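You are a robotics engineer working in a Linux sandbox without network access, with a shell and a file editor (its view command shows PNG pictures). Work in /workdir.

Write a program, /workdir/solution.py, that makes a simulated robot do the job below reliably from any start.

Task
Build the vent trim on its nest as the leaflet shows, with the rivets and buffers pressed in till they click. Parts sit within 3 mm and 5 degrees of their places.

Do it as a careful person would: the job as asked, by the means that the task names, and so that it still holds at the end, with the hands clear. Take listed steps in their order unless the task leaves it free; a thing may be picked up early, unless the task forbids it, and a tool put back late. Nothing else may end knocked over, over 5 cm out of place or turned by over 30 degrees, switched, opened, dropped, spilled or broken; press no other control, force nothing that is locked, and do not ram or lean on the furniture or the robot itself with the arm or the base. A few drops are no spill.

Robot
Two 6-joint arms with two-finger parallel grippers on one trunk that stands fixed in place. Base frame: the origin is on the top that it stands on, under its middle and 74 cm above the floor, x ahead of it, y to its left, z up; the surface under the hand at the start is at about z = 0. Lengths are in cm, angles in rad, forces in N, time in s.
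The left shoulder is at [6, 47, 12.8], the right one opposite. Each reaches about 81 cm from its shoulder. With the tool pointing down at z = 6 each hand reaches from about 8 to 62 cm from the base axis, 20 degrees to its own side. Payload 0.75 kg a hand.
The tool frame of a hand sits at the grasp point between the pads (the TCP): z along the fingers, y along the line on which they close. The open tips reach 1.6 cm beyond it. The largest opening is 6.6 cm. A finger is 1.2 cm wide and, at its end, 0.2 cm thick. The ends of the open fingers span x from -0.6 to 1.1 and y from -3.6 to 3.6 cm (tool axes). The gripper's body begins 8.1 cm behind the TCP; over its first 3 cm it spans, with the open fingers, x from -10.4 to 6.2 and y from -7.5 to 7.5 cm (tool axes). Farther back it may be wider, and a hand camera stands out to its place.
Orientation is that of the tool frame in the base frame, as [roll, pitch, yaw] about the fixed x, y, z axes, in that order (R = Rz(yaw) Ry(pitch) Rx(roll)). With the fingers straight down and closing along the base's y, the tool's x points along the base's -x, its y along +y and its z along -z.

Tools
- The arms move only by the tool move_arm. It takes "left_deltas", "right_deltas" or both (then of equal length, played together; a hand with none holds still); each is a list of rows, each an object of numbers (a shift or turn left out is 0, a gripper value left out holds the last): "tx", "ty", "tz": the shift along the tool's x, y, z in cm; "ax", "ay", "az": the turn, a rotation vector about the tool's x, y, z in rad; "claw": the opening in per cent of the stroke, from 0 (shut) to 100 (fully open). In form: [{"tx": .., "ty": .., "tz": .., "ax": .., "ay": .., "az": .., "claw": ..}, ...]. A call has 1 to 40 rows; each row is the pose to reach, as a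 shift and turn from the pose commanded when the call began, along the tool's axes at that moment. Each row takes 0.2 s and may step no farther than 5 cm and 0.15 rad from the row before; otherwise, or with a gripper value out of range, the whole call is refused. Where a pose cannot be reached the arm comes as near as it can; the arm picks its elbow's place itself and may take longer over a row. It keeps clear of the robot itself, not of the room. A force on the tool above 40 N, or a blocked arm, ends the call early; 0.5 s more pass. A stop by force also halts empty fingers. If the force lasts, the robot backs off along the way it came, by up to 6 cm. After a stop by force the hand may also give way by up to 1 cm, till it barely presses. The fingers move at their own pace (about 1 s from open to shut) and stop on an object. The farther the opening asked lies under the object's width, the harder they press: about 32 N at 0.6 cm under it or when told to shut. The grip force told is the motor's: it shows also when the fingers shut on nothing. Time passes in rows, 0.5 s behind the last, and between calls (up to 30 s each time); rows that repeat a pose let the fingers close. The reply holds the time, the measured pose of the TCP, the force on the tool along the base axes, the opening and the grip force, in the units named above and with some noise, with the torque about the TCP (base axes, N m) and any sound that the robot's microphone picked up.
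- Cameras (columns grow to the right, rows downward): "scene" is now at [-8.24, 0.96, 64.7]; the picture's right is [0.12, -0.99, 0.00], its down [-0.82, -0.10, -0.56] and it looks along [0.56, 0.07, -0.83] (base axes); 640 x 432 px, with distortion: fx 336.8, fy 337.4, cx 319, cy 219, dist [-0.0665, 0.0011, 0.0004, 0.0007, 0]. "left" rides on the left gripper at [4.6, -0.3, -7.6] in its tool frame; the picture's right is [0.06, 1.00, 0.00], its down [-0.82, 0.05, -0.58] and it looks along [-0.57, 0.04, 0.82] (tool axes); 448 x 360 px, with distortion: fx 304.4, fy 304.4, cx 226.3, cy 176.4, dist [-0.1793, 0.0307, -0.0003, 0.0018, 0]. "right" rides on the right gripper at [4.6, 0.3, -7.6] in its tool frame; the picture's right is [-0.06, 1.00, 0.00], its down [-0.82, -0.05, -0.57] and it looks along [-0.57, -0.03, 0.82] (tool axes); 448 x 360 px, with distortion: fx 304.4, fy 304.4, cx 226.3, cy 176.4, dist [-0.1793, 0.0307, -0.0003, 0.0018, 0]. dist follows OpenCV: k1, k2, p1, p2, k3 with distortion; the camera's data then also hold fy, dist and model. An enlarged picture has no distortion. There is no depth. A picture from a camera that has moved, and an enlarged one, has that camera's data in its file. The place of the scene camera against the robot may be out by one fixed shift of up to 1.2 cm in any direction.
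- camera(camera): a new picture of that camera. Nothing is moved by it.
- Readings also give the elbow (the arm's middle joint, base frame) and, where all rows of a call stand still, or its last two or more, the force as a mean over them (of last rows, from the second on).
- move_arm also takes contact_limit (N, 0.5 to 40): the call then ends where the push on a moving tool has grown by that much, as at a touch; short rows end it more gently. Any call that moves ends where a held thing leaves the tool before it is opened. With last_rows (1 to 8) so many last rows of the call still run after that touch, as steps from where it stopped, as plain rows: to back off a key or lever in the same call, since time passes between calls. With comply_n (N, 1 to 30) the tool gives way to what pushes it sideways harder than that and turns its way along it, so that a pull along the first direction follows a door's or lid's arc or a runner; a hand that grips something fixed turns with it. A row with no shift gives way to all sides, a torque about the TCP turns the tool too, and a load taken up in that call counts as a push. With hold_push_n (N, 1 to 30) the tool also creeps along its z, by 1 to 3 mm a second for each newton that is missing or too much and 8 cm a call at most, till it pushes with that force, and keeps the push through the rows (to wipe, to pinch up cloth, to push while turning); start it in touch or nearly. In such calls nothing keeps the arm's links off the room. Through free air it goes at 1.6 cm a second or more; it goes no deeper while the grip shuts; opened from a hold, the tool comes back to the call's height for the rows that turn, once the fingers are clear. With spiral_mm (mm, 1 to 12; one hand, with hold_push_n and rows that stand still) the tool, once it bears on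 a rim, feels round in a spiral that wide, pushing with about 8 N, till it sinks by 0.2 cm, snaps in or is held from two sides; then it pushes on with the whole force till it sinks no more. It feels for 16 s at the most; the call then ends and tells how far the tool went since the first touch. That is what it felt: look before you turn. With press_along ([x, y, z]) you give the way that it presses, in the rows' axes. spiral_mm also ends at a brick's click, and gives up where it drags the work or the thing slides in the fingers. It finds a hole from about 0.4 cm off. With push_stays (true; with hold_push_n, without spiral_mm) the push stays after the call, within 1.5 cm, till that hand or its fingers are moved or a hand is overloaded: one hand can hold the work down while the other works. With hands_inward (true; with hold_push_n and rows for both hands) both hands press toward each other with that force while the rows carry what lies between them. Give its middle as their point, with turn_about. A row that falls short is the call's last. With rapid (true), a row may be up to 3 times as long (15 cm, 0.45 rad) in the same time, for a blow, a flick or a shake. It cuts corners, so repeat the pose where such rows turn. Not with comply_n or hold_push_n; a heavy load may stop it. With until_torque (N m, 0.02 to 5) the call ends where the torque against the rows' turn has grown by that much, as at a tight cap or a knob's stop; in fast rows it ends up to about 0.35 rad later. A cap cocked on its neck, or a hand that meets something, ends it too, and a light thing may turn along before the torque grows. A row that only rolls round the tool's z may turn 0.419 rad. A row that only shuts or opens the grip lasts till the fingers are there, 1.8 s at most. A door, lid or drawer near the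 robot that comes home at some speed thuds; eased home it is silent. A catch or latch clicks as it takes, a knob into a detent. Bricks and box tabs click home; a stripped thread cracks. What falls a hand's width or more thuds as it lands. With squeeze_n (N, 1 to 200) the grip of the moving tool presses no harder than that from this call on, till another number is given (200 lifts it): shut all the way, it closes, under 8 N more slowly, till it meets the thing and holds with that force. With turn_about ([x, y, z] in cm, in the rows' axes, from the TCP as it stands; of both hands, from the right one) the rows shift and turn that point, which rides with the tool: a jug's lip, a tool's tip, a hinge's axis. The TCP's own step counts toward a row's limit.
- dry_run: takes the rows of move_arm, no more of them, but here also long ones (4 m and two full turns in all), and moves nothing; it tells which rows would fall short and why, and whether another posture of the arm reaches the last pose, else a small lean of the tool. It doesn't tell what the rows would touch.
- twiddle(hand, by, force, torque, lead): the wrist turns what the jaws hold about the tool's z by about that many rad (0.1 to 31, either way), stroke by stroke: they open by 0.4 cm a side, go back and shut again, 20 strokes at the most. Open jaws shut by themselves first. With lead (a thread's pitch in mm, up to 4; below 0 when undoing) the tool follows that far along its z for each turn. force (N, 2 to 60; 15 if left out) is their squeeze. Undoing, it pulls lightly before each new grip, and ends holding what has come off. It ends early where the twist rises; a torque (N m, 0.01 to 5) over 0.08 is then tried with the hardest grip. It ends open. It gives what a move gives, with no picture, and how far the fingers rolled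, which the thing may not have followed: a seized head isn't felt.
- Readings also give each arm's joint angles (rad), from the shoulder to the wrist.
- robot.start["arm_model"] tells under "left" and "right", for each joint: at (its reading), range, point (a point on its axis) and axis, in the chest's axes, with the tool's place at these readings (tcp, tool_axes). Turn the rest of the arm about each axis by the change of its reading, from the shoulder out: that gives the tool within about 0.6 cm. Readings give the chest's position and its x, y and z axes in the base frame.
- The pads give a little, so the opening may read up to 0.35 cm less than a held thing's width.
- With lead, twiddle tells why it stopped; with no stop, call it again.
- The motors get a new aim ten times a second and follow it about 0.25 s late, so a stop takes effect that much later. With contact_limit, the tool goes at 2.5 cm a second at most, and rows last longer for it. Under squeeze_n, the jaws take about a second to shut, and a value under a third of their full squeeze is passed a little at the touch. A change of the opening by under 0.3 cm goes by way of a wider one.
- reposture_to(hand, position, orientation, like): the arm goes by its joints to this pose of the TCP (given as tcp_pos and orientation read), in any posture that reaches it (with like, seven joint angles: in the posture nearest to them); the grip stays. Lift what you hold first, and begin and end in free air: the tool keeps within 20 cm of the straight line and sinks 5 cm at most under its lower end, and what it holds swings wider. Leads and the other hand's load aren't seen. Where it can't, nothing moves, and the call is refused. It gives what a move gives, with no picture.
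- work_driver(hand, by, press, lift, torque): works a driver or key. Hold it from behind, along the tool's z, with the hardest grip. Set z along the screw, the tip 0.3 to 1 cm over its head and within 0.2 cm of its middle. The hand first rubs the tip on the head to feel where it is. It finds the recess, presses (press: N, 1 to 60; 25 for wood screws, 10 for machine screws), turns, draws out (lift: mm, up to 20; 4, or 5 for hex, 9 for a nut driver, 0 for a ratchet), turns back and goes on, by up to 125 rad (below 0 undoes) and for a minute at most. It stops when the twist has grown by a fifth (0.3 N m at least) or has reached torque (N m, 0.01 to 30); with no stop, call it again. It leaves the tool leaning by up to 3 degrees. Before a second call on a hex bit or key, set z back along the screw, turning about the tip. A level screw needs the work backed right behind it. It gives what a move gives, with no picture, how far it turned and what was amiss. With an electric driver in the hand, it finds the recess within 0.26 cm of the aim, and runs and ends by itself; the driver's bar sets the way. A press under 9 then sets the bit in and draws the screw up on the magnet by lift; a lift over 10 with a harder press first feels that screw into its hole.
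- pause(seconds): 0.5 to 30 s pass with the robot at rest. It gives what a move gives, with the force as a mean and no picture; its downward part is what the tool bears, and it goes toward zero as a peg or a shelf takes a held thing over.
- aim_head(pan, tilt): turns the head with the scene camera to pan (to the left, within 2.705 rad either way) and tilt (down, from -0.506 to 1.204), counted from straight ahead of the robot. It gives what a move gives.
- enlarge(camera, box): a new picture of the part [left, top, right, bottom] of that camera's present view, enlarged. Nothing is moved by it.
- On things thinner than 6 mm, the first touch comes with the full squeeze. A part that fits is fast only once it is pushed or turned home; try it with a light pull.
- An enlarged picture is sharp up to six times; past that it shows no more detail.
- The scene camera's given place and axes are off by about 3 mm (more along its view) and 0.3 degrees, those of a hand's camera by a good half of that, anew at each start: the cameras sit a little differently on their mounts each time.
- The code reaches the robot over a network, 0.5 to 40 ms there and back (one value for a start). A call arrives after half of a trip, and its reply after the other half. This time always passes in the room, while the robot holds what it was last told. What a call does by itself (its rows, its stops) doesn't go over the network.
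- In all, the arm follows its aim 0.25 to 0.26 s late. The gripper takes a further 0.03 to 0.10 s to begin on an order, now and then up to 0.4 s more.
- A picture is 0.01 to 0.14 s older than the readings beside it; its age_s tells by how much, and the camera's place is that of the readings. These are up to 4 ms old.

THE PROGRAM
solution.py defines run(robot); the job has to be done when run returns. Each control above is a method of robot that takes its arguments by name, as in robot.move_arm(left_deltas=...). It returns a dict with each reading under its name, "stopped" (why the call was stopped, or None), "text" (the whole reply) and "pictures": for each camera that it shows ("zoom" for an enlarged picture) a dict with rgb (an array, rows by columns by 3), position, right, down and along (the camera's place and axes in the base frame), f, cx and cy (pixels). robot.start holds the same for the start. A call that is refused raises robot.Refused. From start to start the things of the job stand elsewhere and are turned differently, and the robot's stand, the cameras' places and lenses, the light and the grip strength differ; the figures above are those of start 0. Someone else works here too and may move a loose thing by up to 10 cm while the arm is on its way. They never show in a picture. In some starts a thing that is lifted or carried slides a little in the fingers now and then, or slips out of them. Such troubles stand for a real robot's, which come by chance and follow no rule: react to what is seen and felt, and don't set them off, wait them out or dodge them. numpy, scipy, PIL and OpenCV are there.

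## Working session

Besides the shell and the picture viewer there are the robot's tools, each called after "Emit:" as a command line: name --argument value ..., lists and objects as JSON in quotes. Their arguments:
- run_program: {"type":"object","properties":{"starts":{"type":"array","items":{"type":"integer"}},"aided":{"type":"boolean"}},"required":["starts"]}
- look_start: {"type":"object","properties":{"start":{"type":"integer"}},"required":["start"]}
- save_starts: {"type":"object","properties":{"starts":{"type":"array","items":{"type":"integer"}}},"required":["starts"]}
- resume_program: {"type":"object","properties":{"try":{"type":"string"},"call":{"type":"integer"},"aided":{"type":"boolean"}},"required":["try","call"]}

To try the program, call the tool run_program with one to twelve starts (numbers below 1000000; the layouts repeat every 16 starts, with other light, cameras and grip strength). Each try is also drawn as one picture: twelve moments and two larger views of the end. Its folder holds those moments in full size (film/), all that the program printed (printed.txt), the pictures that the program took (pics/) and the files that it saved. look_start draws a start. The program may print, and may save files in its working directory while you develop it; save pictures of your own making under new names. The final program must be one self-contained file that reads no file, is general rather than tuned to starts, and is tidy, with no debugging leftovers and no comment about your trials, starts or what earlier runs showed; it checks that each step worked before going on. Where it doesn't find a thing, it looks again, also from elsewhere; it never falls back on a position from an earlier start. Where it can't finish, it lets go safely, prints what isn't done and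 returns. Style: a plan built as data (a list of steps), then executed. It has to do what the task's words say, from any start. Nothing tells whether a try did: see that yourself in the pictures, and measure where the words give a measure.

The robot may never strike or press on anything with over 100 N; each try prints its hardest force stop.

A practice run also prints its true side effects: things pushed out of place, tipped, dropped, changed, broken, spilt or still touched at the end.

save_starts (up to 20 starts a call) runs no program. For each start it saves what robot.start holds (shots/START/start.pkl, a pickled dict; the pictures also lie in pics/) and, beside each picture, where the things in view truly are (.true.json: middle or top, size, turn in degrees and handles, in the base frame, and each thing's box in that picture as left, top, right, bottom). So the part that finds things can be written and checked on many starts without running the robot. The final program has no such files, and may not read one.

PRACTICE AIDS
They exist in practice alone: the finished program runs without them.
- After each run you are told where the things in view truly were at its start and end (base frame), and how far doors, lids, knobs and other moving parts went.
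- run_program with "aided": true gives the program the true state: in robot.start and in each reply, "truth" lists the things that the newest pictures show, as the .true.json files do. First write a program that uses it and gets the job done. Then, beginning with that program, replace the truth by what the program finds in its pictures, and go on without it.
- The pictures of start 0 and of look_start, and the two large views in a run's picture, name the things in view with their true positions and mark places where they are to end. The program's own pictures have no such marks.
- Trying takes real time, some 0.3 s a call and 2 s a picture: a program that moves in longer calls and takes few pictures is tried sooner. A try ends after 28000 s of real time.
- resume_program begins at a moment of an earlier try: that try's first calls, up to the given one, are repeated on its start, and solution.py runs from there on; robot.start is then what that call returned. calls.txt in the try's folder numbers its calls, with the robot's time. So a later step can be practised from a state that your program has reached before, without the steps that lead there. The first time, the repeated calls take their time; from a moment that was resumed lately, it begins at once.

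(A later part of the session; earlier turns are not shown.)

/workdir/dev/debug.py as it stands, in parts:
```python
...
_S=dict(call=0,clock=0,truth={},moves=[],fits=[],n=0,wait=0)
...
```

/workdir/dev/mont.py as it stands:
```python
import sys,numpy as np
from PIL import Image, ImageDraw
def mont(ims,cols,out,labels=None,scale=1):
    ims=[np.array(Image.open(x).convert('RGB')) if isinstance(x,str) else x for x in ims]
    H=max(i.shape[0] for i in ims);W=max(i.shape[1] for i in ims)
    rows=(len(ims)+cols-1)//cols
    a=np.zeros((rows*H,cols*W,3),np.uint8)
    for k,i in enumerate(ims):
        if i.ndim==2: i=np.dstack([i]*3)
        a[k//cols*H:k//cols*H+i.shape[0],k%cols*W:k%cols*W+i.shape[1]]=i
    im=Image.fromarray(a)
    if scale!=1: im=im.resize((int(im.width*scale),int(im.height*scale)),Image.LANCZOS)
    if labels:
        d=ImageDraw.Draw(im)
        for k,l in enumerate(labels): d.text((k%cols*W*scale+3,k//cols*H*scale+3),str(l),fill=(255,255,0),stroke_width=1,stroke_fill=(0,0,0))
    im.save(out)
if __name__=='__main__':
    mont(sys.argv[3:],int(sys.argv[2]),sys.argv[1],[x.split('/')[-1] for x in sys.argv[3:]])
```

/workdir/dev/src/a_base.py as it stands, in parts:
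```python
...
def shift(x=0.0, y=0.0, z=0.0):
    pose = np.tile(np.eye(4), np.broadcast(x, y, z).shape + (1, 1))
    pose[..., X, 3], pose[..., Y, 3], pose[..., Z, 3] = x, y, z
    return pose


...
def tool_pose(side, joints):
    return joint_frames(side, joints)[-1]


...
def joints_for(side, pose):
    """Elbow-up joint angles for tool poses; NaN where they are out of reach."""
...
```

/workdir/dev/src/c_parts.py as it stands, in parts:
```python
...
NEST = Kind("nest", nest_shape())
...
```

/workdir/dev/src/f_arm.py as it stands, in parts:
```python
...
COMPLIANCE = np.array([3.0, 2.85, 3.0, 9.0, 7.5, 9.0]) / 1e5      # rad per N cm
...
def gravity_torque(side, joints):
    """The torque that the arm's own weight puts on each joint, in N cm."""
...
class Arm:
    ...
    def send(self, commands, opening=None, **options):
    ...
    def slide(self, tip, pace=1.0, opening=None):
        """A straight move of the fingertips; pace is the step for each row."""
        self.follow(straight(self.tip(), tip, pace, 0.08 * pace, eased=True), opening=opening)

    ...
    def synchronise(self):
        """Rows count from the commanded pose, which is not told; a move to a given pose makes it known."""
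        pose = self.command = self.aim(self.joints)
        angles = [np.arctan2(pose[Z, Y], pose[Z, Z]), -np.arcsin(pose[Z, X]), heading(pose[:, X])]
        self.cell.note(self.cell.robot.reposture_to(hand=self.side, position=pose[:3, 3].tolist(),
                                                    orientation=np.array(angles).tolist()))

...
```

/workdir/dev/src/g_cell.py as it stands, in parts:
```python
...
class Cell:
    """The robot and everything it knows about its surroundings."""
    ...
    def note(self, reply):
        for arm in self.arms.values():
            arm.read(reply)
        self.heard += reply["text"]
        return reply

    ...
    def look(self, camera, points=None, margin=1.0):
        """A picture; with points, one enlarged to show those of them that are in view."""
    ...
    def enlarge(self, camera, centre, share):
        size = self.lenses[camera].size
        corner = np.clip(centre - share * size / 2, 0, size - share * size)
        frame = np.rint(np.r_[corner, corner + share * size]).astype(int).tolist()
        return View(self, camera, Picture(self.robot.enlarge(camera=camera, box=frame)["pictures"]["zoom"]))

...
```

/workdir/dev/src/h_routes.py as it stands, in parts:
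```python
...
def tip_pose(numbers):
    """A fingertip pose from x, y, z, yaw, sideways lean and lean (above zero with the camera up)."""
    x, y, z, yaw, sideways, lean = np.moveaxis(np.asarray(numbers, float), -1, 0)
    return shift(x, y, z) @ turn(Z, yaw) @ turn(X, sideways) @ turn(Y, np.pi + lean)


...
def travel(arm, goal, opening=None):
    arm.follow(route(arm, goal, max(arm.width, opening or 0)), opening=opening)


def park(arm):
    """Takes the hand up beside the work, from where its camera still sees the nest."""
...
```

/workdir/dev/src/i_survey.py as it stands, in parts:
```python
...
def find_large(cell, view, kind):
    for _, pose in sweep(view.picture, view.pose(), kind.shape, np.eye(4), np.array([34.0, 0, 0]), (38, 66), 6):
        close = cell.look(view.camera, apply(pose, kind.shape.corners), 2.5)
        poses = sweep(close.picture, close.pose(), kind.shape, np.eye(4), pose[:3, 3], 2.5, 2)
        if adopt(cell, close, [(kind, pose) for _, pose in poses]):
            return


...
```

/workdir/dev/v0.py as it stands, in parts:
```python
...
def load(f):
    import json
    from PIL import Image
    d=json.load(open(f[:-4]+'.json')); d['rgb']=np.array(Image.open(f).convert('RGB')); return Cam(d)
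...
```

```bash
cd /workdir/dev/src; cat j_grasps.py k_task.py; cd ..; cat build.py lib.py debug.py p1.py p2.py mock.py
```

```text
# ------------------------------------------------------------------ choosing grasps

HOVER = 3.5                                         # height from which a hand comes straight down

Move = namedtuple("Move", "arm grasp target")       # the grasp in the part's frame; target None for its seat


def squared(kind, pose):
    """A round part's pose, rolled about its axis so that its y lies level."""
    if not kind.round:
        return pose
    return shift(*pose[:3, 3]) @ turn(Z, heading(pose[:3, Z])) @ turn(Y, tilt_of(pose))


def awkwardness(kind, tips, seating):
    """How ill fingertip poses suit a part. A stud is set with the camera low, so that it sees the stem."""
    lean, sideways = lean_of(tips), np.abs(tips[..., Z, Y])
    low, best, high = (-1.15, -0.7, -0.45) if seating and kind.round else (-0.9, 0.0, 0.74)
    return np.where((lean > low) & (lean < high) & (sideways < max(0.06, sideways.min() + 0.03)),
                    (lean - best) ** 2, np.inf)


def grasp_costs(arm, gap, kind, poses, seating=False, usable=True):
    """The cost of each grasp of a part at each of its poses. Without gap, reach alone counts."""
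    tips = poses[:, None] @ kind.grasps
    costs = np.where(usable, awkwardness(kind, tips, seating), np.inf)
    for lift in (0, HOVER):
        keep = np.isfinite(costs)
        costs[keep] += strain(arm, shift(z=lift) @ tips[keep]) / 2
    for lift, spare, least in ((0, 0.7, 0.06), (HOVER, 1.6, 0.6)):
        keep = np.isfinite(costs)
        if gap and keep.any():
            costs[keep] += crowding(arm, gap, shift(z=lift) @ tips[keep], kind.width + spare, least)
    return costs


def release_poses(kind, seat):
    """The poses in which a part is let go at its seat; a stud then still stands proud."""
    return seat @ shift(z=0.5 * kind.round) @ kind.symmetries


def plan_move(cell, body, seat):
    """The best way to bring a part to its seat, or else to a free spot from where it can be seated."""
    kind, arms = body.kind, list(cell.arms.values())
    gaps = [cell.clearance(arm, [body]) for arm in arms]
    here = squared(kind, body.pose()) @ kind.symmetries
    taking = np.array([grasp_costs(arm, gap, kind, here) for arm, gap in zip(arms, gaps)])
    seating = np.array([grasp_costs(arm, gap, kind, release_poses(kind, seat), True).min(0)
                        for arm, gap in zip(arms, gaps)])
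    if not np.isfinite(taking).any() or not np.isfinite(seating).any():
        raise Trouble(f"no hand can get at the {kind.name}")

    def move(putting, target):
        costs = taking + putting[:, None]
        i, j, k = np.unravel_index(costs.argmin(), costs.shape)
        return costs.min(), Move(arms[i], between(body.pose(), here[j] @ kind.grasps[k]), target)

    options = [move(seating, None)]
    if options[0][0] > 2.2:
        usable = np.isfinite(taking).any(1) | np.isfinite(seating)
        spots = free_spots(kind, gaps[0])

        def by_way_of(poses, gaps):
            costs = np.stack([grasp_costs(arm, gap, kind, poses, usable=use) for arm, gap, use in zip(arms, gaps, usable)], 1)
            detour = length(poses[:, :2, 3] - seat[:2, 3]) + length(poses[:, :2, 3] - here[0, :2, 3])
            return costs, (2 * costs + seating).min((1, 2)) + detour / 200

        costs, onward = by_way_of(spots, [None, None])
        totals = (costs + taking.min(1)).min((1, 2)) + onward
        spots = spots[np.argsort(totals)[:min(60, np.isfinite(totals).sum())]]
        if len(spots):
            for spot, putting, later in zip(spots, *by_way_of(spots, gaps)):
                options.append(move(putting + later / 2, spot))
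    cost, best = min(options, key=lambda option: option[0])
    if not np.isfinite(cost):
        raise Trouble(f"no hand can bring the {kind.name} to its place")
    return best


def free_spots(kind, gap):
    """Poses on the bench in which a part can be laid down with room around it."""
    rest = next(rest for rest in kind.rests if not kind.round or tilt_of(rest) > 1)
    x, y, yaw = (axis.ravel() for axis in np.meshgrid(np.arange(8, 52, 4), np.arange(-44, 48, 4), np.arange(12) * np.pi / 6))
    spots = shift(x, y) @ turn(Z, yaw) @ rest
    points = apply(spots, kind.shape.sparse_cloud)
    points[..., Z] = 2.6
    return spots[gap(np.concatenate([points, np.full(points.shape[:2] + (1,), 2.5)], -1)) > 0]
# ------------------------------------------------------------------ the job

Step = namedtuple("Step", "what kind base seat")


def over(holes_at, z):
    return [shift(x, y, z) for x, y in holes_at]


RIM_SEAT, BAR_SEAT = shift(0, -1.3, CARRIER_TOP), shift(0, 3.8, CARRIER_TOP)
PLAN = [
    Step("carrier on the nest's pins", CARRIER, NEST, shift(*(NEST_PINS - EAR_HOLES)[0], NEST_TOP)),
    *[Step("long vane in a middle pocket", LONG_VANE, CARRIER, shift(x, -1.3, POCKET_FLOOR)) for x in (-2, 2)],
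    *[Step("short vane in an outer pocket", SHORT_VANE, CARRIER, shift(x, -0.8, POCKET_FLOOR)) for x in (-6, 6)],
    Step("rim on the carrier", RIM, CARRIER, RIM_SEAT),
    Step("closing bar on the carrier", BAR, CARRIER, BAR_SEAT),
    *[Step("rivet in the rim", RIVET, CARRIER, RIM_SEAT @ hole) for hole in over(RIM_HOLES, COVER_TOP)],
    *[Step("rivet in the closing bar", RIVET, CARRIER, BAR_SEAT @ hole) for hole in over(BAR_HOLES, COVER_TOP)],
    *[Step("buffer in a tab", BUFFER, CARRIER, hole) for hole in over(TAB_HOLES, CARRIER_TOP)],
]
import glob,sys
def source(extra=()):
    return '\n\n'.join(open(f).read() for f in sorted(glob.glob('/workdir/dev/src/*.py'))+list(extra))
if __name__=='__main__':
    s=source(sys.argv[1:]); compile(s,'solution.py','exec'); open('/workdir/solution.py','w').write(s); print(s.count('\n'),'lines')
import sys,glob,pickle,time,json
sys.path.insert(0,'/workdir/dev')
for _f in sorted(glob.glob('/workdir/dev/src/*.py')): exec(compile(open(_f).read(),_f,'exec'))
from mont import mont
np.set_printoptions(precision=3,suppress=True,linewidth=200)
def draw(pic,cons,k=1,g=.7):
    im=(255*(pic.rgb/255)**g).astype('u1'); im=cv2.resize(im,None,fx=k,fy=k,interpolation=cv2.INTER_CUBIC)
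    for c,col in cons:
        for (u,v),w in zip((c.pixels+.5)*k-.5,c.weight):
            u,v=int(round(u)),int(round(v))
            im[v:v+1+(k>1),u:u+1+(k>1)]=col if w==1 else (0,200,255)
    return im
def log(run): return pickle.load(open('/workdir/runs/%s/log.pkl'%run,'rb'))
def read_pose(r,h):
    a=r[h+'_orientation']; return shift(*r[h+'_tcp_pos'])@turn(Z,a[2])@turn(Y,a[1])@turn(X,a[0])
# ---- development logging (not part of the final program)
import pickle as _pk, time as _t, os as _os, traceback as _tb
np.set_printoptions(precision=2, suppress=True, linewidth=220)
cv2.setNumThreads(1)
try:
    import ctypes as _ct
        for _n in ('scipy_openblas_set_num_threads64_','scipy_openblas_set_num_threads','openblas_set_num_threads'):
            try: getattr(_ct.CDLL(_l),_n)(1)
            except Exception: pass
except Exception: pass
_out=open('out.txt','w',buffering=1); _T0=_t.time(); _os.makedirs('ov',exist_ok=True)
_S=dict(call=0,clock=0,truth={},moves=[],fits=[],n=0,wait=0)
def LOG(*a): print('[%d %.0f/%.0f]'%(_S['call'],_S['clock'],_t.time()-_T0),*a,file=_out)
class _Robot:
    def __init__(s,r): s._r=r; s.start=r.start; s.Refused=r.Refused
    def __getattr__(s,n):
        f=getattr(s._r,n)
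        def g(**k):
            _S['call']+=1; t=_t.time(); r=f(**k); _S['wait']+=_t.time()-t; _S['clock']=r.get('clock',_S['clock'])
            if 'truth' in r: _S['truth']=r['truth']
            for p in r.get('pictures',{}).values(): p['call']=_S['call']
            if 'left_tcp_pos' in r:
                _S['last']=r
                extra=[l for l in r['text'].split('\n') if l and not l.startswith(('clock','left_','right_','chest','head pan','left joints allow','right joints allow','truth'))]
                if extra: LOG('   TEXT',' | '.join(extra)[:400])
            return r
        return g
def _wrap(owner,name):
    def deco(f):
        old=owner[name] if isinstance(owner,dict) else getattr(owner,name)
        new=lambda *a,**k: f(old,*a,**k)
        if isinstance(owner,dict): owner[name]=new
        else: setattr(owner,name,new)
    return deco
@_wrap(Picture,'__init__')
def _(old,s,d): old(s,d); s.call=d.get('call',0); s.data={k:v for k,v in d.items() if k!='rgb'}
def _desc(T): return '%s tilt %.1f yaw %.1f'%(T[:3,3],np.degrees(tilt_of(T)),np.degrees(heading(T[:3,2] if tilt_of(T)>.3 else T[:3,0])))
def _truth(body):
    c=apply(body.pose(),(body.shape.low+body.shape.high)/2)[0]
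    ts=[t for t in _S['truth'] if t['name'].endswith(body.kind.name)]
    if not ts: return ''
    t=min(ts,key=lambda t:length(c-t['centre'])); return '| err %s tilt %s'%(c-t['centre'],t['tilt'])
@_wrap(Cell,'fit')
def _(old,s,view,body,leeway=None):
    fit,accept=old(s,view,body,leeway); cam=view.pose(); T=between(cam,body.pose()); kind=body.kind
    def save(tag):
        hid=lambda p:view.hidden(apply(cam,p),body); im=(255*(view.picture.rgb/255)**.6).astype('u1')
        for P,col in ((T,(255,0,255)),(T@from_twist(fit.twist),(0,255,0))):
            c=Contour(view.picture,kind.shape,P,hid); u=np.rint(c.pixels).astype(int); im[u[:,1],u[:,0]]=col
        cv2.putText(im,'%d %s %s %.2f %s'%(view.picture.call,view.camera,kind.name,fit.support,tag),(3,im.shape[0]-6),0,.5,(255,255,0),1)
        cv2.imwrite('ov/%04d_%s_%s%s.jpg'%(view.picture.call,view.camera,kind.name.split()[-1],tag),im[...,::-1],[1,92])
    _S['lastfit']=save
    def acc():
        save(''); before=body.pose(); accept()
        _S['fits'].append(dict(call=view.picture.call,cam=view.camera,data=view.picture.data,kind=kind.name,T=T,fit=tuple(fit),W=body.pose(),C=view.pose(),arms={h:(a.pose(),a.width) for h,a in s.arms.items()},others=[(b.kind.name,b.pose()) for b in s.bodies if b is not body]))
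        LOG('   see %s %s%d sup %.2f seen %.0f chi %.1f%s'%(view.camera[0],kind.name,body.index[0]//6-8,fit.support,fit.seen,fit.surprise,'' if leeway is None else ' LOOSE'),'d',before[:3,:3]@fit.twist[:3],_desc(body.pose()),_truth(body))
    return fit,acc
@_wrap(Cell,'observe')
def _(old,s,view,body,*a,**k):
    fit=old(s,view,body,*a,**k)
    if fit.support<=SEEN and fit.seen: _S['lastfit']('_MISS'); LOG('   MISS',view.camera,body.kind.name,'sup %.2f seen %.0f'%(fit.support,fit.seen),_truth(body))
    return fit
@_wrap(Arm,'follow')
def _(old,s,tips,*a,**k):
    q0=s.joints
    try: old(s,tips,*a,**k)
    finally:
        _S['moves'].append(dict(call=_S['call'],side=s.side,q0=q0,q=s.joints,want=s.joints_at(tips[-1]),cmd=s.command,trend=s.trend,trim=s.trim.copy(),a=a,k=k,held=s.held and s.held.kind.name))
        LOG('  move',s.side[0],len(tips),'to',tips[-1][:3,3],'lean %.0f'%np.degrees(lean_of(tips[-1])),'miss',s.tip()[:3,3]-tips[-1][:3,3],'%.1f mrad'%(1e3*length(to_twist(between(s.tip(),tips[-1]))[3:])),'F',np.array(_S['last'][s.side+'_contact_force']),'w',s.width)
@_wrap(Arm,'grip')
def _(old,s,*a,**k): old(s,*a,**k); LOG('  grip',s.side[0],a,'w',s.width,'F',_S['last'][s.side+'_grip_force'])
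@_wrap(Trouble,'__init__')
def _(old,s,*a): old(s,*a); LOG('TROUBLE',*a)
@_wrap(globals(),'identify')
def _(old,cell,camera,patch):
    n=len(cell.bodies); m=missing(cell,SMALL); old(cell,camera,patch)
    if m: LOG('  patch',patch.points.mean(0)[:2],'size %.1f w %.1f'%(patch.size,patch.weight),[b.kind.name for b in cell.bodies[n:]])
@_wrap(globals(),'run')
def _(old,robot):
    try: old(_Robot(robot))
    except BaseException: LOG(_tb.format_exc()); print("CRASH",_tb.format_exc()[-400:])
    finally: LOG('END wait %.0f'%_S['wait']); _pk.dump({k:_S[k] for k in ('moves','fits')},open('dbg.pkl','wb'))
def run(robot):
    cell = Cell(robot)
    survey(cell)
    print('missing',[k.name for k in missing(cell,(LEAFLET,)+LARGE+SMALL)])
    for arm in cell.arms.values():
        LOG(arm.side,cell.belief.mean[arm.zeros]*1e3,np.sqrt(np.diag(cell.belief.covariance))[arm.zeros]*1e3,cell.belief.mean[arm.base])
    _pk.dump([(b.kind.name,b.pose()) for b in cell.bodies],open('bodies.pkl','wb'))
def run(robot):
    cell = Cell(robot)
    find_large(cell, cell.look("scene"), NEST)
    for arm in cell.arms.values(): park(arm); arm.synchronise(); LOG('sync',arm.tip()[:3,3])
    st={k:v for k,v in _S['last'].items()}
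    r=robot.camera(camera='scene'); pics=[r['pictures']['scene']]
    for i,j in product(range(6),repeat=2):
        x,y=round(i*(640-112)/5),round(j*(432-76)/5); pics.append(robot.enlarge(camera='scene',box=[x,y,x+112,y+76])['pictures']['zoom'])
    _pk.dump(dict(state=st,start=robot.start,pics=pics,truth=r['truth']),open('mosaic.pkl','wb'))
    arm=cell.arms['left']
    for p in ([35,20,9,.3,0,-.3],[20,15,9,-1.5,0,.3]):
        T=tip_pose(p); travel(arm,shift(z=3.5)@T); arm.settle(shift(z=1.5)@T); arm.slide(T,.5); LOG('descended')
    T=arm.tip(); cell.note(robot.pause(seconds=3)); LOG('creep',arm.tip()[:3,3]-T[:3,3])
from lib import *
KINDS={k.name:k for k in (NEST,LEAFLET,HOLDER,CARRIER,RIM,BAR,LONG_VANE,SHORT_VANE,RIVET,BUFFER)}
class R:
    def __init__(s,i): s.start=pickle.load(open('/workdir/shots/%d/start.pkl'%i,'rb')); s.rows=0
def follow(s,tips,pushes=0,opening=None):
    s.joints=s.joints_at(tips[-1]); s.cell.robot.rows+=len(tips)
    if opening is not None: s.width=opening
Arm.follow=follow
LF={0:(3,17,0),1:(2,15,-.08),2:(0,19.4,0),3:(0,18,-.1),4:(0,21,0),5:(-4,15,.03),6:(-2,21,0),7:(1,21,0),8:(0,20,.05),9:(-4,19,0),10:(-3,21,0),11:(0,18,0),12:(0,17,0),13:(1,17,-.12),14:(1,21,0),15:(-3,19,0)}
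NP={1:(37,-4),3:(37,-4),8:(37,-9)}
def make(i):
    cell=Cell(R(i)); TR=json.load(open('/workdir/shots/%d/pics/000_scene.true.json'%i))['things']
    def add(k,T): b=Body(cell.belief); b.set(k,T); cell.bodies.append(b); return b
    for t in TR:
        k=next(v for n,v in KINDS.items() if t['name'].endswith(n)); T=turn(Z,np.radians(t['yaw']+(90 if k.round else 0)))@resting(k.shape,np.radians(t['tilt'] if k.round else 0))
        c=apply(T,(k.shape.low+k.shape.high)/2)[0]; add(k,shift(*(t['centre'][:2]-c[:2]))@T)
    N=cell.known(HOLDER)[0].pose()@shift(-30,-5) if i not in NP else shift(*NP[i])@turn(Z,-np.pi/2)
    add(NEST,N); add(LEAFLET,N@shift(*LF[i][:2])@turn(Z,LF[i][2])); return cell
if __name__=='__main__':
  for i in map(int,sys.argv[1:]):
    cell=make(i); t0=time.time(); done=[]; s=''
    for a in cell.arms.values(): park(a)
    for st in PLAN:
        c=[b for b in cell.known(st.kind) if b not in done]
        if not c: s+=' -'; continue
        b=c[0]; seat=cell.known(st.base)[0].pose()@st.seat; s+=' '+st.kind.name[:2]
        try:
          for _ in range(3):
            m=plan_move(cell,b,seat); a=m.arm; park(cell.other(a)); g=b.pose()@m.grasp; s+='%s%.0f'%(a.side[0].upper(),np.degrees(lean_of(g)))
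            travel(a,shift(z=HOVER)@g,b.kind.width+1.6); a.follow([g],opening=b.kind.width); b.hand_to(a); a.held=b; a.follow([shift(z=HOVER)@g])
            T=(release_poses(b.kind,seat) if m.target is None else m.target[None])@m.grasp
            gap=cell.clearance(a); a.held=None; T=T[np.argmin(strain(a,T)+crowding(a,gap,T,b.kind.width+.7,.06))]; a.held=b
            travel(a,shift(z=HOVER)@T); a.follow([T]); b.hand_to(TABLE); a.held=None; a.follow([shift(z=HOVER)@T])
            if m.target is None: break
        except Trouble as e:
            s+='[%s @%s]'%(str(e)[:20],b.pose()[:2,3].round()); b.set(b.kind,seat)
            for a in cell.arms.values(): a.held=None
        done.append(b)
        for a in cell.arms.values(): park(a)
    print(i,s,'rows',cell.robot.rows,'%.0fs'%(time.time()-t0),flush=True)
```

View /workdir/start0/pics/000_scene.png

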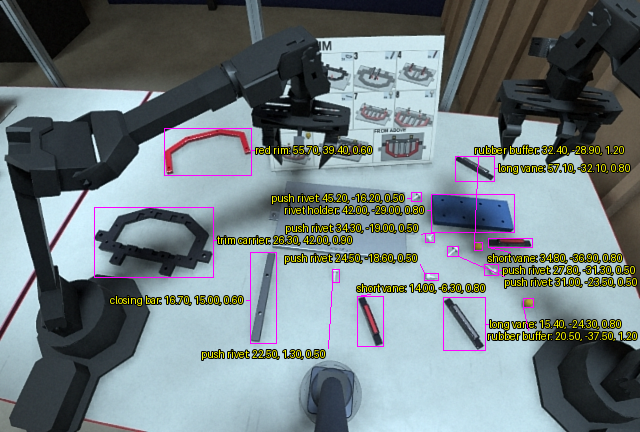

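```bash
cd /workdir; export OMP_NUM_THREADS=1 OPENBLAS_NUM_THREADS=1; cat runs/011_start32/out.txt | cut -c1-200; cat > /tmp/a.py <<'E'
import sys; sys.path.insert(0,'/workdir/dev')
from lib import *
np.set_printoptions(precision=1)
d=pickle.load(open('/workdir/runs/011_start32/dbg.pkl','rb'))
for m in d['moves']:
    if m['side']!='left': continue
    qc=joints_for('left',m['cmd']); g=COMPLIANCE*gravity_torque('left',m['q'])
    print(m['call'],'dq',(m['q']-m['q0'])*1e3,'err',(m['q']-m['want'])*1e3,'lead',(qc+g-m['q'])*1e3,m['trend'])
E
python3 /tmp/a.py
```

```text
[2 0/10]    see s nest0 sup 0.79 seen 130 chi 1.7 LOOSE d [ 0.5   0.23 -0.39] [36.76  1.41 -0.  ] tilt 0.0 yaw -90.0 
[3 11/13]   move l 17 to [27. 47. 24.] lean -14 miss [-0.21  0.12 -0.67] 24.4 mrad F [-1.8 -1.1 -3.2] w 6.61
[4 12/14] sync [26.8  47.18 23.34]
[5 15/16]   move r 15 to [ 27.   -45.59  24.  ] lean -14 miss [ 0.13 -0.06 -0.36] 21.5 mrad F [-1.   0.9 -0.7] w 6.61
[6 16/16] sync [ 27.11 -45.68  23.64]
[44 23/40]   move l 17 to [35.  20.  12.5] lean -17 miss [-0.17  0.13 -0.03] 4.5 mrad F [-2.2  3.  -1. ] w 6.61
[45 24/41]   move l 4 to [35.  20.  10.5] lean -17 miss [ 0.   -0.16  0.15] 4.7 mrad F [ 1.1 -0.1  1.6] w 6.61
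[46 25/42]   move l 3 to [35.  20.  10.5] lean -17 miss [ 0.05 -0.05  0.05] 5.3 mrad F [ 3.4 -4.7  0.7] w 6.61
[47 26/43]   move l 3 to [35.  20.  10.5] lean -17 miss [ 0.05 -0.01  0.03] 1.9 mrad F [-0.8  1.2 -0.7] w 6.61
[48 28/44]   move l 3 to [35.  20.  10.5] lean -17 miss [-0.02  0.06 -0.03] 2.1 mrad F [ 1.2 -2.4  1. ] w 6.61
[49 29/45]   move l 3 to [35.  20.  10.5] lean -17 miss [0.02 0.02 0.01] 1.8 mrad F [-2.4  4.  -0.5] w 6.61
[50 30/46]   move l 3 to [35.  20.  10.5] lean -17 miss [ 0.05 -0.02 -0.02] 4.4 mrad F [ 3.9 -3.6  0.5] w 6.61
[51 31/47]   move l 5 to [35. 20.  9.] lean -17 miss [-0.01  0.08  0.14] 5.2 mrad F [-0.5 -0.5  1.8] w 6.61
[51 31/47] descended
[52 36/49]   move l 18 to [20.  15.  12.5] lean 17 miss [-0.02  0.07  0.04] 9.6 mrad F [-1.6  4.9 -1.9] w 6.61
[53 37/50]   move l 5 to [20.  15.  10.5] lean 17 miss [-0.02 -0.01  0.17] 2.1 mrad F [ 0.2 -0.8  1.8] w 6.61
[54 38/51]   move l 3 to [20.  15.  10.5] lean 17 miss [-0.   -0.02  0.03] 2.1 mrad F [ 0.1 -0.2  2.4] w 6.61
[55 39/51]   move l 3 to [20.  15.  10.5] lean 17 miss [-0.01 -0.   -0.09] 4.8 mrad F [-0.8 -0.6  1.1] w 6.61
[56 40/52]   move l 3 to [20.  15.  10.5] lean 17 miss [-0.01  0.05 -0.07] 4.3 mrad F [ 1.4 -5.6 -0.5] w 6.61
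[57 42/53]   move l 3 to [20.  15.  10.5] lean 17 miss [ 0.02  0.04 -0.05] 6.0 mrad F [ 1.  -1.6 -1.7] w 6.61
[58 43/53]   move l 3 to [20.  15.  10.5] lean 17 miss [-0.04 -0.05  0.04] 3.4 mrad F [-1.1  0.  -2.9] w 6.61
[59 44/54]   move l 6 to [20. 15.  9.] lean 17 miss [-0.03 -0.01 -0.  ] 6.8 mrad F [-0.1 -1.2  2. ] w 6.61
[59 44/54] descended
[60 48/56] creep [ 0.03  0.08 -0.08]
[60 48/56] END wait 48
3 dq [ 1247.6 -1181.2  1399.7  -273.5  -235.8  2572.2] err [ 32.4 -12.7  35.1 -22.6 -20.2  31.7] lead [-28.4  16.8 -40.1  21.2  21.2 -28. ] [ 1.  1. -1. -1.  1.  1.]
44 dq [-1169.3   594.3  -204.8   573.6  -488.2 -2905.2] err [ 0.1 -5.2  7.3 -2.7 -0.6  3.8] lead [ -4.1  14.4 -12.3   4.3   1.6  -7.5] [-1.  1. -1.  1.  1. -1.]
45 dq [ -0.9  28.7  26.8   7.1 -54.8 -18.9] err [-0.8  1.7 -8.1 -4.6  5.5  6.3] lead [ -3.2   7.7  13.1   6.2  -6.5 -10. ] [-1.  1.  1.  1. -1. -1.]
46 dq [-0.3 -2.7  8.7  8.  -9.1 -9.3] err [-1.1 -1.   0.6  3.4 -3.5 -3. ] lead [ 5.1 -8.3  9.8  2.3 -2.4 -6.1] [ 1. -1.  1.  1. -1. -1.]
47 dq [ 2.1  1.2 -1.7 -4.   3.1  3. ] err [ 1.   0.1 -1.1 -0.5 -0.5 -0. ] lead [ 4.   7.6 -3.9 -1.1  1.5  3.7] [ 1.  1. -1. -1.  1.  1.]
48 dq [-0.2 -0.3  2.4  0.   1.2  0.2] err [ 0.9 -0.2  1.3 -0.5  0.7  0.2] lead [-4.1  2.4  8.6  3.2  0.7  3.6] [-1.   0.3  1.   1.   1.   1. ]
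49 dq [-0.2  0.8 -2.2  0.7  0.6  1.8] err [ 0.7  0.6 -1.   0.2  1.3  2. ] lead [-4.7  7.2 -3.   2.9 -4.1 -2.8] [-1.   1.  -1.   1.  -1.   0.1]
50 dq [-1.6 -0.5  2.6  4.  -5.3 -4.9] err [-0.9  0.1  1.6  4.2 -4.  -2.9] lead [-3.7 -8.4  7.1 -3.5  0.  -4.3] [-1.  -1.   1.  -0.1 -1.  -1. ]
51 dq [  1.1  13.1  30.7   5.9 -42.5 -17.7] err [ 0.1 -5.8  3.5  2.3 -1.  -3.8] lead [ 4.  13.   3.8 -1.1  0.6 -0.8] [ 1.  1.  1.  1. -1. -1.]
52 dq [-317.9   98.6 -251.4 -241.2  535.4 1611.2] err [ 2.  -2.8  2.3 -2.8  0.2 -7.1] lead [-5.7 10.7 -5.4  4.   0.5  9.7] [-1.  1. -1.  1.  1.  1.]
53 dq [ -2.   18.9  37.8   1.7 -58.    2. ] err [-0.1 -3.1 -2.1 -1.1  3.3  0. ] lead [-3.7 11.   9.4  2.2 -3.7  2.6] [-1.  1.  1.  1. -1.  1.]
54 dq [ 0.4  2.   2.1  0.1 -4.1  0. ] err [ 0.3 -1.1  0.  -1.  -0.7  0. ] lead [-2.9 11.8  9.1  3.1 -2.6  2.2] [-0.7  1.   1.   1.  -1.   0.9]
55 dq [-0.8  4.8 -1.2  1.1  2.3  1.8] err [-0.5  3.7 -1.2  0.2  1.6  1.8] lead [-3.5  8.  10.2  2.8 -0.8 -0.2] [-1.   1.   1.   1.   1.   0.7]
56 dq [ 0.9 -1.5  1.4 -0.3  0.1 -1. ] err [ 0.4  2.3  0.2 -0.2  1.7  0.8] lead [  3.6 -11.4   9.9   0.6  -4.4  -5.6] [ 1.  -1.   1.   0.2 -1.  -1. ]
57 dq [-2.4 -0.7  0.4  5.  -1.  -3.4] err [-1.9  1.5  0.6  4.8  0.7 -2.6] lead [ -1.6 -12.7   1.2  -2.   -4.9  -2.9] [-1.  -1.  -0.2  1.  -1.  -1. ]
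58 dq [ 1.6 -2.8 -1.  -7.1 -1.6  3.1] err [-0.3 -1.2 -0.4 -2.3 -0.9  0.5] lead [  3.9 -11.3  -3.1  -0.9  -3.9   0.7] [ 1. -1. -1. -1. -1.  1.]
59 dq [  2.2  15.4  31.6  -2.  -48.4   0.3] err [ 1.9 -2.6  2.7 -4.5 -4.   4.7] lead [ 2.  11.   7.1  3.2 -0.  -7.8] [ 1.  1.  1.  1. -1. -1.]
```

```bash
cd /workdir/dev; cat > p3.py <<'E'
def mosaic(robot):
    st={k:v for k,v in _S['last'].items()}
    r=robot.camera(camera='scene'); pics=[r['pictures']['scene']]
    for i,j in product(range(6),repeat=2):
        x,y=round(i*(640-112)/5),round(j*(432-76)/5); pics.append(robot.enlarge(camera='scene',box=[x,y,x+112,y+76])['pictures']['zoom'])
    _pk.dump(dict(state=st,start=robot.start,pics=pics,truth=r['truth']),open('mosaic.pkl','wb'))
def run(robot):
    cell = Cell(robot)
    find_large(cell, cell.look("scene"), NEST)
    for arm in cell.arms.values(): park(arm); arm.synchronise()
    mosaic(robot)
    arm=cell.arms['left']; D=[]
    def rec(tag,rows=None): D.append(dict(tag=tag,t=_S['clock'],q=arm.joints,qr=_S['last']['left_joint angles'],qc=joints_for('left',arm.command),rows=rows,F=_S['last']['left_contact_force'],M=_S['last']['left_ft_torque']))
    def go(tag,qs): arm.send(list(tool_pose('left',np.array(qs)))); rec(tag,np.array(qs))
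    def wait(tag,ts):
        for t in ts: cell.note(robot.pause(seconds=t)); rec(tag)
    T=tip_pose([33,15,12,-.5,0,-.1]); travel(arm,shift(z=3.5)@T); rec('travel'); wait('w',[.5,.5,1,2])
    arm.slide(T,.5); rec('slide'); wait('w',[.5,.5,1,2,4,8,16])
    q0=joints_for('left',arm.command)
    for k in [2,4,6,8,10,12,14,16,18,20,18,16,14,12,10,8,6,4,2,0,-2,-4]: go('stair',[q0+k*1e-3])
    for n in (2,5,10,20):
        for s in (1,-1):
            q=joints_for('left',arm.command); go('ramp%d'%n,[q+s*.04*(i+1)/n for i in range(n)]); wait('w',[.5,.5])
    for s in (1,-1):
        q=joints_for('left',arm.command); go('ramp5',[q+s*.04*(i+1)/5 for i in range(5)])
        q=joints_for('left',arm.command); A=np.array([4,10,5,1.6,1,3.7])*1e-3
        go('dither',[q+A*(1.8-1.5*i/20)*(1 if i%4<2 else -1) for i in range(20)]+[q]); wait('w',[.5,2])
    _pk.dump(D,open('dyn.pkl','wb'))
E
python3 build.py p3.py debug.py
```

```text
1553 lines
```

Emit:
run_program --starts '[33,34]' --aided true

```text
start 33: the program ran to its end; ended at 139 s after 110 calls; force stops 0; side effects: none; picture: runs/012_start33/film.png
truly, at the start (base frame, cm): trim carrier middle [25.5, 36.6, 0.9], turned 112.0 degrees; red rim middle [50.7, 27.8, 0.6], turned -108.0 degrees; closing bar middle [16.9, 10.4, 0.6], turned 37.0 degrees; short vane middle [12.0, -2.8, 0.8], turned 172.0 degrees; long vane middle [52.1, -42.6, 0.8], turned -96.0 degrees; long vane middle [11.6, -23.6, 0.8], turned 102.0 degrees; short vane middle [7.4, -30.5, 0.8], turned 105.0 degrees; push rivet middle [25.9, -20.5, 0.5], turned -84.0 degrees; push rivet middle [22.9, -12.1, 0.5], turned -162.0 degrees; push rivet middle [32.4, -25.0, 0.5], turned -166.0 degrees; push rivet middle [42.6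, -21.7, 0.5], turned 175.0 degrees; push rivet middle [51.2, 8.1, 0.5], turned -154.0 degrees; push rivet middle [30.9, -33.4, 0.5], turned 134.0 degrees; rubber buffer middle [31.4, -38.3, 1.2], turned -82.0 degrees; rubber buffer middle [37.4, -40.5, 1.2], turned -30.0 degrees; rivet holder middle [46.3, -25.3, 0.8], turned -106.0 degrees
truly, at the end (base frame, cm): trim carrier middle [25.5, 36.6, 0.9], turned 112.0 degrees; red rim middle [50.7, 27.8, 0.6], turned -108.0 degrees; closing bar middle [16.9, 10.4, 0.6], turned 37.0 degrees; short vane middle [12.0, -2.8, 0.8], turned 172.0 degrees; long vane middle [52.1, -42.6, 0.8], turned -96.0 degrees; long vane middle [11.6, -23.6, 0.8], turned 102.0 degrees; short vane middle [7.4, -30.5, 0.8], turned 105.0 degrees; push rivet middle [25.9, -20.5, 0.5], turned -84.0 degrees; push rivet middle [22.9, -12.1, 0.5], turned -162.0 degrees; push rivet middle [32.4, -25.0, 0.5], turned -166.0 degrees; push rivet middle [42.6, -21.7, 0.5], turned 175.0 degrees; push rivet middle [51.2, 8.1, 0.5], turned -154.0 degrees; push rivet middle [30.9, -33.4, 0.5], turned 134.0 degrees; rubber buffer middle [31.4, -38.3, 1.2], turned -82.0 degrees; rubber buffer middle [37.4, -40.5, 1.2], turned -30.0 degrees; rivet holder middle [46.3, -25.3, 0.8], turned -106.0 degrees

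start 34: the program ran to its end; ended at 135 s after 110 calls; force stops 0; side effects: none; picture: runs/012_start34/film.png
truly, at the start (base frame, cm): trim carrier middle [16.4, 26.0, 0.9], turned 28.0 degrees; red rim middle [41.4, 49.6, 0.6], turned -99.0 degrees; closing bar middle [11.1, 0.2, 0.6], turned -92.0 degrees; short vane middle [21.4, -14.1, 0.8], turned -108.0 degrees; long vane middle [25.9, -31.7, 0.8], turned 89.0 degrees; long vane middle [50.3, -35.5, 0.8], turned 30.0 degrees; short vane middle [22.4, -40.5, 0.8], turned 121.0 degrees; push rivet middle [23.5, -24.3, 0.5], turned 169.0 degrees; push rivet middle [45.6, -17.9, 0.5], turned -168.0 degrees; push rivet middle [13.0, -25.8, 0.5], turned -34.0 degrees; push rivet middle [47.0, -27.5, 0.5], turned -108.0 degrees; push rivet middle [46.9, -2.3, 0.5], turned 6.0 degrees; push rivet middle [36.5, -37.2, 0.5], turned -71.0 degrees; rubber buffer middle [42.9, -5.2, 1.2], turned -137.0 degrees; rubber buffer middle [38.8, -13.6, 0.7], turned 179.0 degrees; rivet holder middle [37.0, -24.0, 0.8], turned -90.0 degrees
truly, at the end (base frame, cm): trim carrier middle [16.4, 26.0, 0.9], turned 28.0 degrees; red rim middle [41.4, 49.6, 0.6], turned -99.0 degrees; closing bar middle [11.1, 0.2, 0.6], turned -92.0 degrees; short vane middle [21.4, -14.1, 0.8], turned -108.0 degrees; long vane middle [25.9, -31.7, 0.8], turned 89.0 degrees; long vane middle [50.3, -35.5, 0.8], turned 30.0 degrees; short vane middle [22.4, -40.5, 0.8], turned 121.0 degrees; push rivet middle [23.5, -24.3, 0.5], turned 169.0 degrees; push rivet middle [45.6, -17.9, 0.5], turned -168.0 degrees; push rivet middle [13.0, -25.8, 0.5], turned -34.0 degrees; push rivet middle [47.0, -27.5, 0.5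], turned -108.0 degrees; push rivet middle [46.9, -2.3, 0.5], turned 6.0 degrees; push rivet middle [36.5, -37.2, 0.5], turned -71.0 degrees; rubber buffer middle [42.9, -5.2, 1.2], turned -137.0 degrees; rubber buffer middle [38.8, -13.6, 0.7], turned 179.0 degrees; leaflet middle [60.7, 6.5, 13.3], turned -90.0 degrees
```

```bash
cd /workdir; export OMP_NUM_THREADS=1 OPENBLAS_NUM_THREADS=1; tail -2 runs/012_start33/out.txt; cat > /tmp/a.py <<'E'
import sys; sys.path.insert(0,'/workdir/dev')
from lib import *
f=lambda v:' '.join('%6.1f'%x for x in v)
D=pickle.load(open('/workdir/runs/012_start33/dyn.pkl','rb')); q0=D[11]['q']; qc0=D[11]['qc']
for i,m in enumerate(D):
    g=COMPLIANCE*gravity_torque('left',m['q'])
    print('%-7s %5.1f'%(m['tag'],m['t']),'q',f((m['q']-q0)*1e3),'| lead',f((m['qc']+g-m['q'])*1e3))
E
python3 /tmp/a.py
```

```text
[49 31/48]   move l 9 to [33. 15. 12.] lean -6 miss [-0.   -0.07  0.08] 4.4 mrad F [ 0.7 -0.5  2.9] w 6.61
[110 139/108] END wait 100
travel   22.8 q   -0.8  -28.7  -84.9   -3.6  112.7    7.7 | lead   -4.2   13.6  -11.6    1.9   -0.3   -6.4
w        23.8 q   -0.8  -27.5  -86.2   -3.6  112.8    7.6 | lead   -4.1   12.3  -10.3    1.9   -0.4   -6.4
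w        24.9 q   -1.5  -28.2  -85.4   -2.7  110.9    6.7 | lead   -3.4   13.1  -11.1    1.0    1.5   -5.5
w        26.4 q   -1.5  -27.3  -87.0   -2.7  111.5    6.8 | lead   -3.5   12.2   -9.6    1.0    0.9   -5.6
w        28.9 q   -1.7  -26.5  -88.8   -2.7  112.5    6.5 | lead   -3.2   11.4   -7.7    1.0   -0.1   -5.3
slide    31.3 q   -1.7   -2.6   -5.6   -2.5   -0.3    2.4 | lead    4.8   11.5    5.6    2.1    0.4   -5.8
w        32.3 q   -2.5   -2.3   -5.3   -0.0    0.0   -1.2 | lead    5.6   11.3    5.3   -0.3    0.0   -2.1
w        33.4 q   -2.0   -1.2   -6.0   -0.9    1.4   -0.4 | lead    5.0   10.1    6.0    0.6   -1.4   -2.9
w        34.9 q   -1.7   -2.0   -4.4   -0.9    0.7   -0.1 | lead    4.8   11.0    4.4    0.6   -0.7   -3.2
w        37.4 q   -1.1   -1.4   -3.7   -1.8    1.2    0.8 | lead    4.1   10.3    3.7    1.5   -1.2   -4.1
w        42.0 q   -0.0   -1.1   -1.9   -1.2    0.3    0.5 | lead    3.1   10.0    1.9    0.9   -0.3   -3.8
w        50.5 q    0.0    0.0    0.0    0.0    0.0    0.0 | lead    3.0    8.9   -0.0   -0.3    0.0   -3.3
w        67.0 q    1.7    1.4    1.3   -0.8   -0.9   -0.2 | lead    1.4    7.5   -1.4    0.4    0.9   -3.2
stair    67.9 q    2.6    2.3    0.6    0.2   -2.9   -1.6 | lead    2.5    8.7    1.4    1.5    4.9    0.2
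stair    68.6 q    2.0    0.7    3.1    1.7   -2.1   -1.7 | lead    5.0   12.2    0.8    2.0    6.1    2.4
stair    69.3 q    1.8    3.5    2.5    4.9    1.4   -2.1 | lead    7.2   11.5    3.5    0.7    4.6    4.8
stair    70.1 q    4.3    3.4    5.7    8.7    1.9    0.9 | lead    6.7   13.6    2.2   -1.1    6.1    3.7
stair    70.8 q    7.6    8.9    5.7    8.9    8.2    5.1 | lead    5.4   10.1    4.2    0.8    1.7    1.5
stair    71.5 q    8.9    8.8    7.2   14.3    9.9    4.5 | lead    6.1   12.1    4.6   -2.7    2.0    4.1
stair    72.3 q   10.0   12.9    9.4   14.7   15.5    7.5 | lead    7.0   10.1    4.4   -1.1   -1.7    3.2
stair    73.0 q   13.6   16.3    9.4   14.0   16.2    9.1 | lead    5.5    8.8    6.4    1.6   -0.4    3.5
stair    73.8 q   13.4   16.4   11.7   18.7   18.7    9.4 | lead    7.6   10.6    6.1   -1.1   -1.0    5.2
stair    74.5 q   15.6   15.6   18.7   18.4   13.4    9.4 | lead    7.4   13.4    1.0    1.2    6.3    7.2
stair    75.2 q   15.3   16.1   18.8   19.6   15.6    8.8 | lead    5.7   10.9   -1.0   -2.0    2.2    5.9
stair    76.0 q   15.7   16.4   17.8   16.3   18.2   11.4 | lead    3.4    8.6   -2.0   -0.8   -2.4    1.3
stair    76.7 q   15.7   15.2   20.0   16.4   11.8   11.1 | lead    1.4    7.8   -6.2   -2.8    2.0   -0.4
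stair    77.5 q   16.0   15.8   18.7   15.6   14.3   11.8 | lead   -1.0    5.2   -6.9   -4.0   -2.6   -3.2
stair    78.2 q   15.6   15.9   18.1   11.5   11.1   10.7 | lead   -2.6    3.1   -8.4   -1.9   -1.4   -4.1
stair    78.9 q   15.4   16.1   12.2    6.0   13.7   10.6 | lead   -4.4    1.0   -4.4    1.6   -6.0   -6.0
stair    79.7 q   15.6   17.0    9.1    5.9    8.3   10.8 | lead   -6.6   -2.0   -3.2   -0.2   -2.5   -8.2
stair    80.4 q   13.6   16.5    6.3    3.2   10.8    5.9 | lead   -6.6   -3.4   -2.4    0.5   -7.0   -5.2
stair    81.1 q   10.4   15.5    6.7    1.2    6.3    1.4 | lead   -5.4   -4.5   -4.9    0.5   -4.4   -2.7
stair    81.9 q    5.2   15.2    5.8   -0.5    7.0   -3.2 | lead   -2.2   -6.1   -6.0    0.1   -7.1   -0.1
stair    82.6 q    3.7   14.7    4.9   -1.3    2.6   -3.5 | lead   -2.6   -7.6   -7.1   -1.0   -4.7   -1.9
stair    83.3 q    4.0   14.5    0.4   -3.6   -0.1   -4.2 | lead   -4.9   -9.4   -4.5   -0.7   -4.0   -3.1
ramp2    84.3 q   37.3   35.6   20.9   32.5   34.7   31.0 | lead    1.8    9.6   14.7    3.0    0.8    1.7
w        85.3 q   36.4   35.1   23.8   34.5   33.1   29.3 | lead    2.6   10.0   11.8    1.0    2.4    3.3
w        86.3 q   36.9   35.8   23.5   33.7   34.5   30.1 | lead    2.1    9.3   12.1    1.7    0.9    2.5
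ramp2    87.3 q    7.5   13.7    6.8   -5.0   -2.0    6.6 | lead   -8.5   -8.6  -10.9    0.7   -2.1  -13.9
w        88.3 q    7.0   14.2    4.8   -5.4   -1.7    4.2 | lead   -7.9   -9.1   -8.9    1.1   -2.4  -11.6
w        89.3 q    6.8   14.5    2.9   -5.4   -0.2    4.2 | lead   -7.8   -9.4   -7.0    1.2   -3.9  -11.5
ramp5    90.9 q   35.4   29.7   32.5   30.4   31.9   25.5 | lead    3.7   15.4    3.1    5.0    3.5    7.1
w        91.9 q   35.7   29.1   34.4   30.5   30.6   25.7 | lead    3.4   15.9    1.2    5.0    4.8    6.9
w        93.0 q   36.0   30.9   32.5   29.7   32.5   26.5 | lead    3.0   14.2    3.1    5.8    2.9    6.2
ramp5    94.5 q    4.4   18.6    2.7   -2.5   -1.8   -1.4 | lead   -5.4  -13.5   -6.8   -1.8   -2.3   -6.0
w        95.5 q    4.3   18.5   -1.2   -3.3   -1.3   -1.1 | lead   -5.3  -13.3   -3.0   -1.0   -2.7   -6.3
w        96.6 q    4.2   18.8   -3.0   -3.3    0.2   -1.1 | lead   -5.2  -13.6   -1.1   -1.0   -4.2   -6.2
ramp10   99.1 q   34.0   35.8   26.7   33.1   33.1   32.3 | lead    5.1    9.3    8.9    2.4    2.4    0.3
w       100.1 q   33.2   35.9   27.7   35.1   32.8   30.8 | lead    5.8    9.2    7.9    0.4    2.7    1.8
w       101.2 q   33.9   36.8   27.1   34.3   34.3   31.9 | lead    5.2    8.4    8.5    1.1    1.2    0.8
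ramp10  103.7 q    2.7   16.1    3.9   -1.3   -3.3   -1.5 | lead   -3.7  -11.0   -8.0   -3.0   -0.8   -5.8
w       104.7 q    3.3   15.7    3.2   -5.2   -3.6   -1.5 | lead   -4.3  -10.5   -7.3    0.9   -0.5   -5.8
w       105.8 q    2.8   16.0    1.7   -3.3   -3.9   -2.7 | lead   -3.7  -10.9   -5.8   -1.0   -0.1   -4.7
ramp20  110.3 q   34.1   36.0   26.1   32.7   34.7   29.7 | lead    4.9    9.2    9.5    2.8    0.8    2.9
w       111.3 q   34.6   35.6   27.7   32.7   33.4   30.1 | lead    4.4    9.6    7.9    2.8    2.0    2.5
w       112.4 q   35.1   36.7   26.7   32.0   35.0   31.0 | lead    3.9    8.4    8.8    3.5    0.4    1.7
ramp20  116.9 q    6.3   15.8    0.8   -6.9   -1.0    3.2 | lead   -7.2  -10.7   -4.9    2.6   -3.1  -10.5
w       118.0 q    5.8   15.4    0.4   -6.5   -1.1    2.5 | lead   -6.7  -10.3   -4.5    2.2   -3.0   -9.9
w       119.0 q    6.5   15.5   -1.1   -7.5   -0.1    3.6 | lead   -7.4  -10.3   -3.0    3.2   -4.0  -11.0
ramp5   120.5 q   34.3   34.3   28.5   33.0   33.4   23.7 | lead    4.8   10.8    7.1    2.5    2.0    9.0
dither  125.3 q   40.2   43.7   38.6   33.0   34.2   35.6 | lead   -1.2    1.5   -3.2    2.4    1.1   -3.0
w       126.3 q   40.3   44.0   37.8   33.0   34.7   35.7 | lead   -1.2    1.2   -2.4    2.5    0.6   -3.0
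w       128.8 q   40.0   43.0   38.5   33.8   33.2   35.0 | lead   -0.9    2.1   -3.0    1.7    2.2   -2.4
ramp5   130.4 q    4.8   17.9   -2.9   -2.4    3.5    1.2 | lead   -5.8  -12.8   -1.2   -1.9   -7.6   -8.5
dither  135.1 q   -1.4    7.9   -3.5   -4.8  -10.7   -3.9 | lead    0.5   -2.8   -0.5    0.5    6.8   -3.5
w       136.2 q   -0.9    7.3   -3.1   -3.7   -7.9   -3.7 | lead   -0.0   -2.2   -1.0   -0.6    3.9   -3.6
w       138.7 q   -0.9    7.2   -3.3   -3.7   -7.6   -3.7 | lead   -0.0   -2.1   -0.7   -0.6    3.6   -3.6
```

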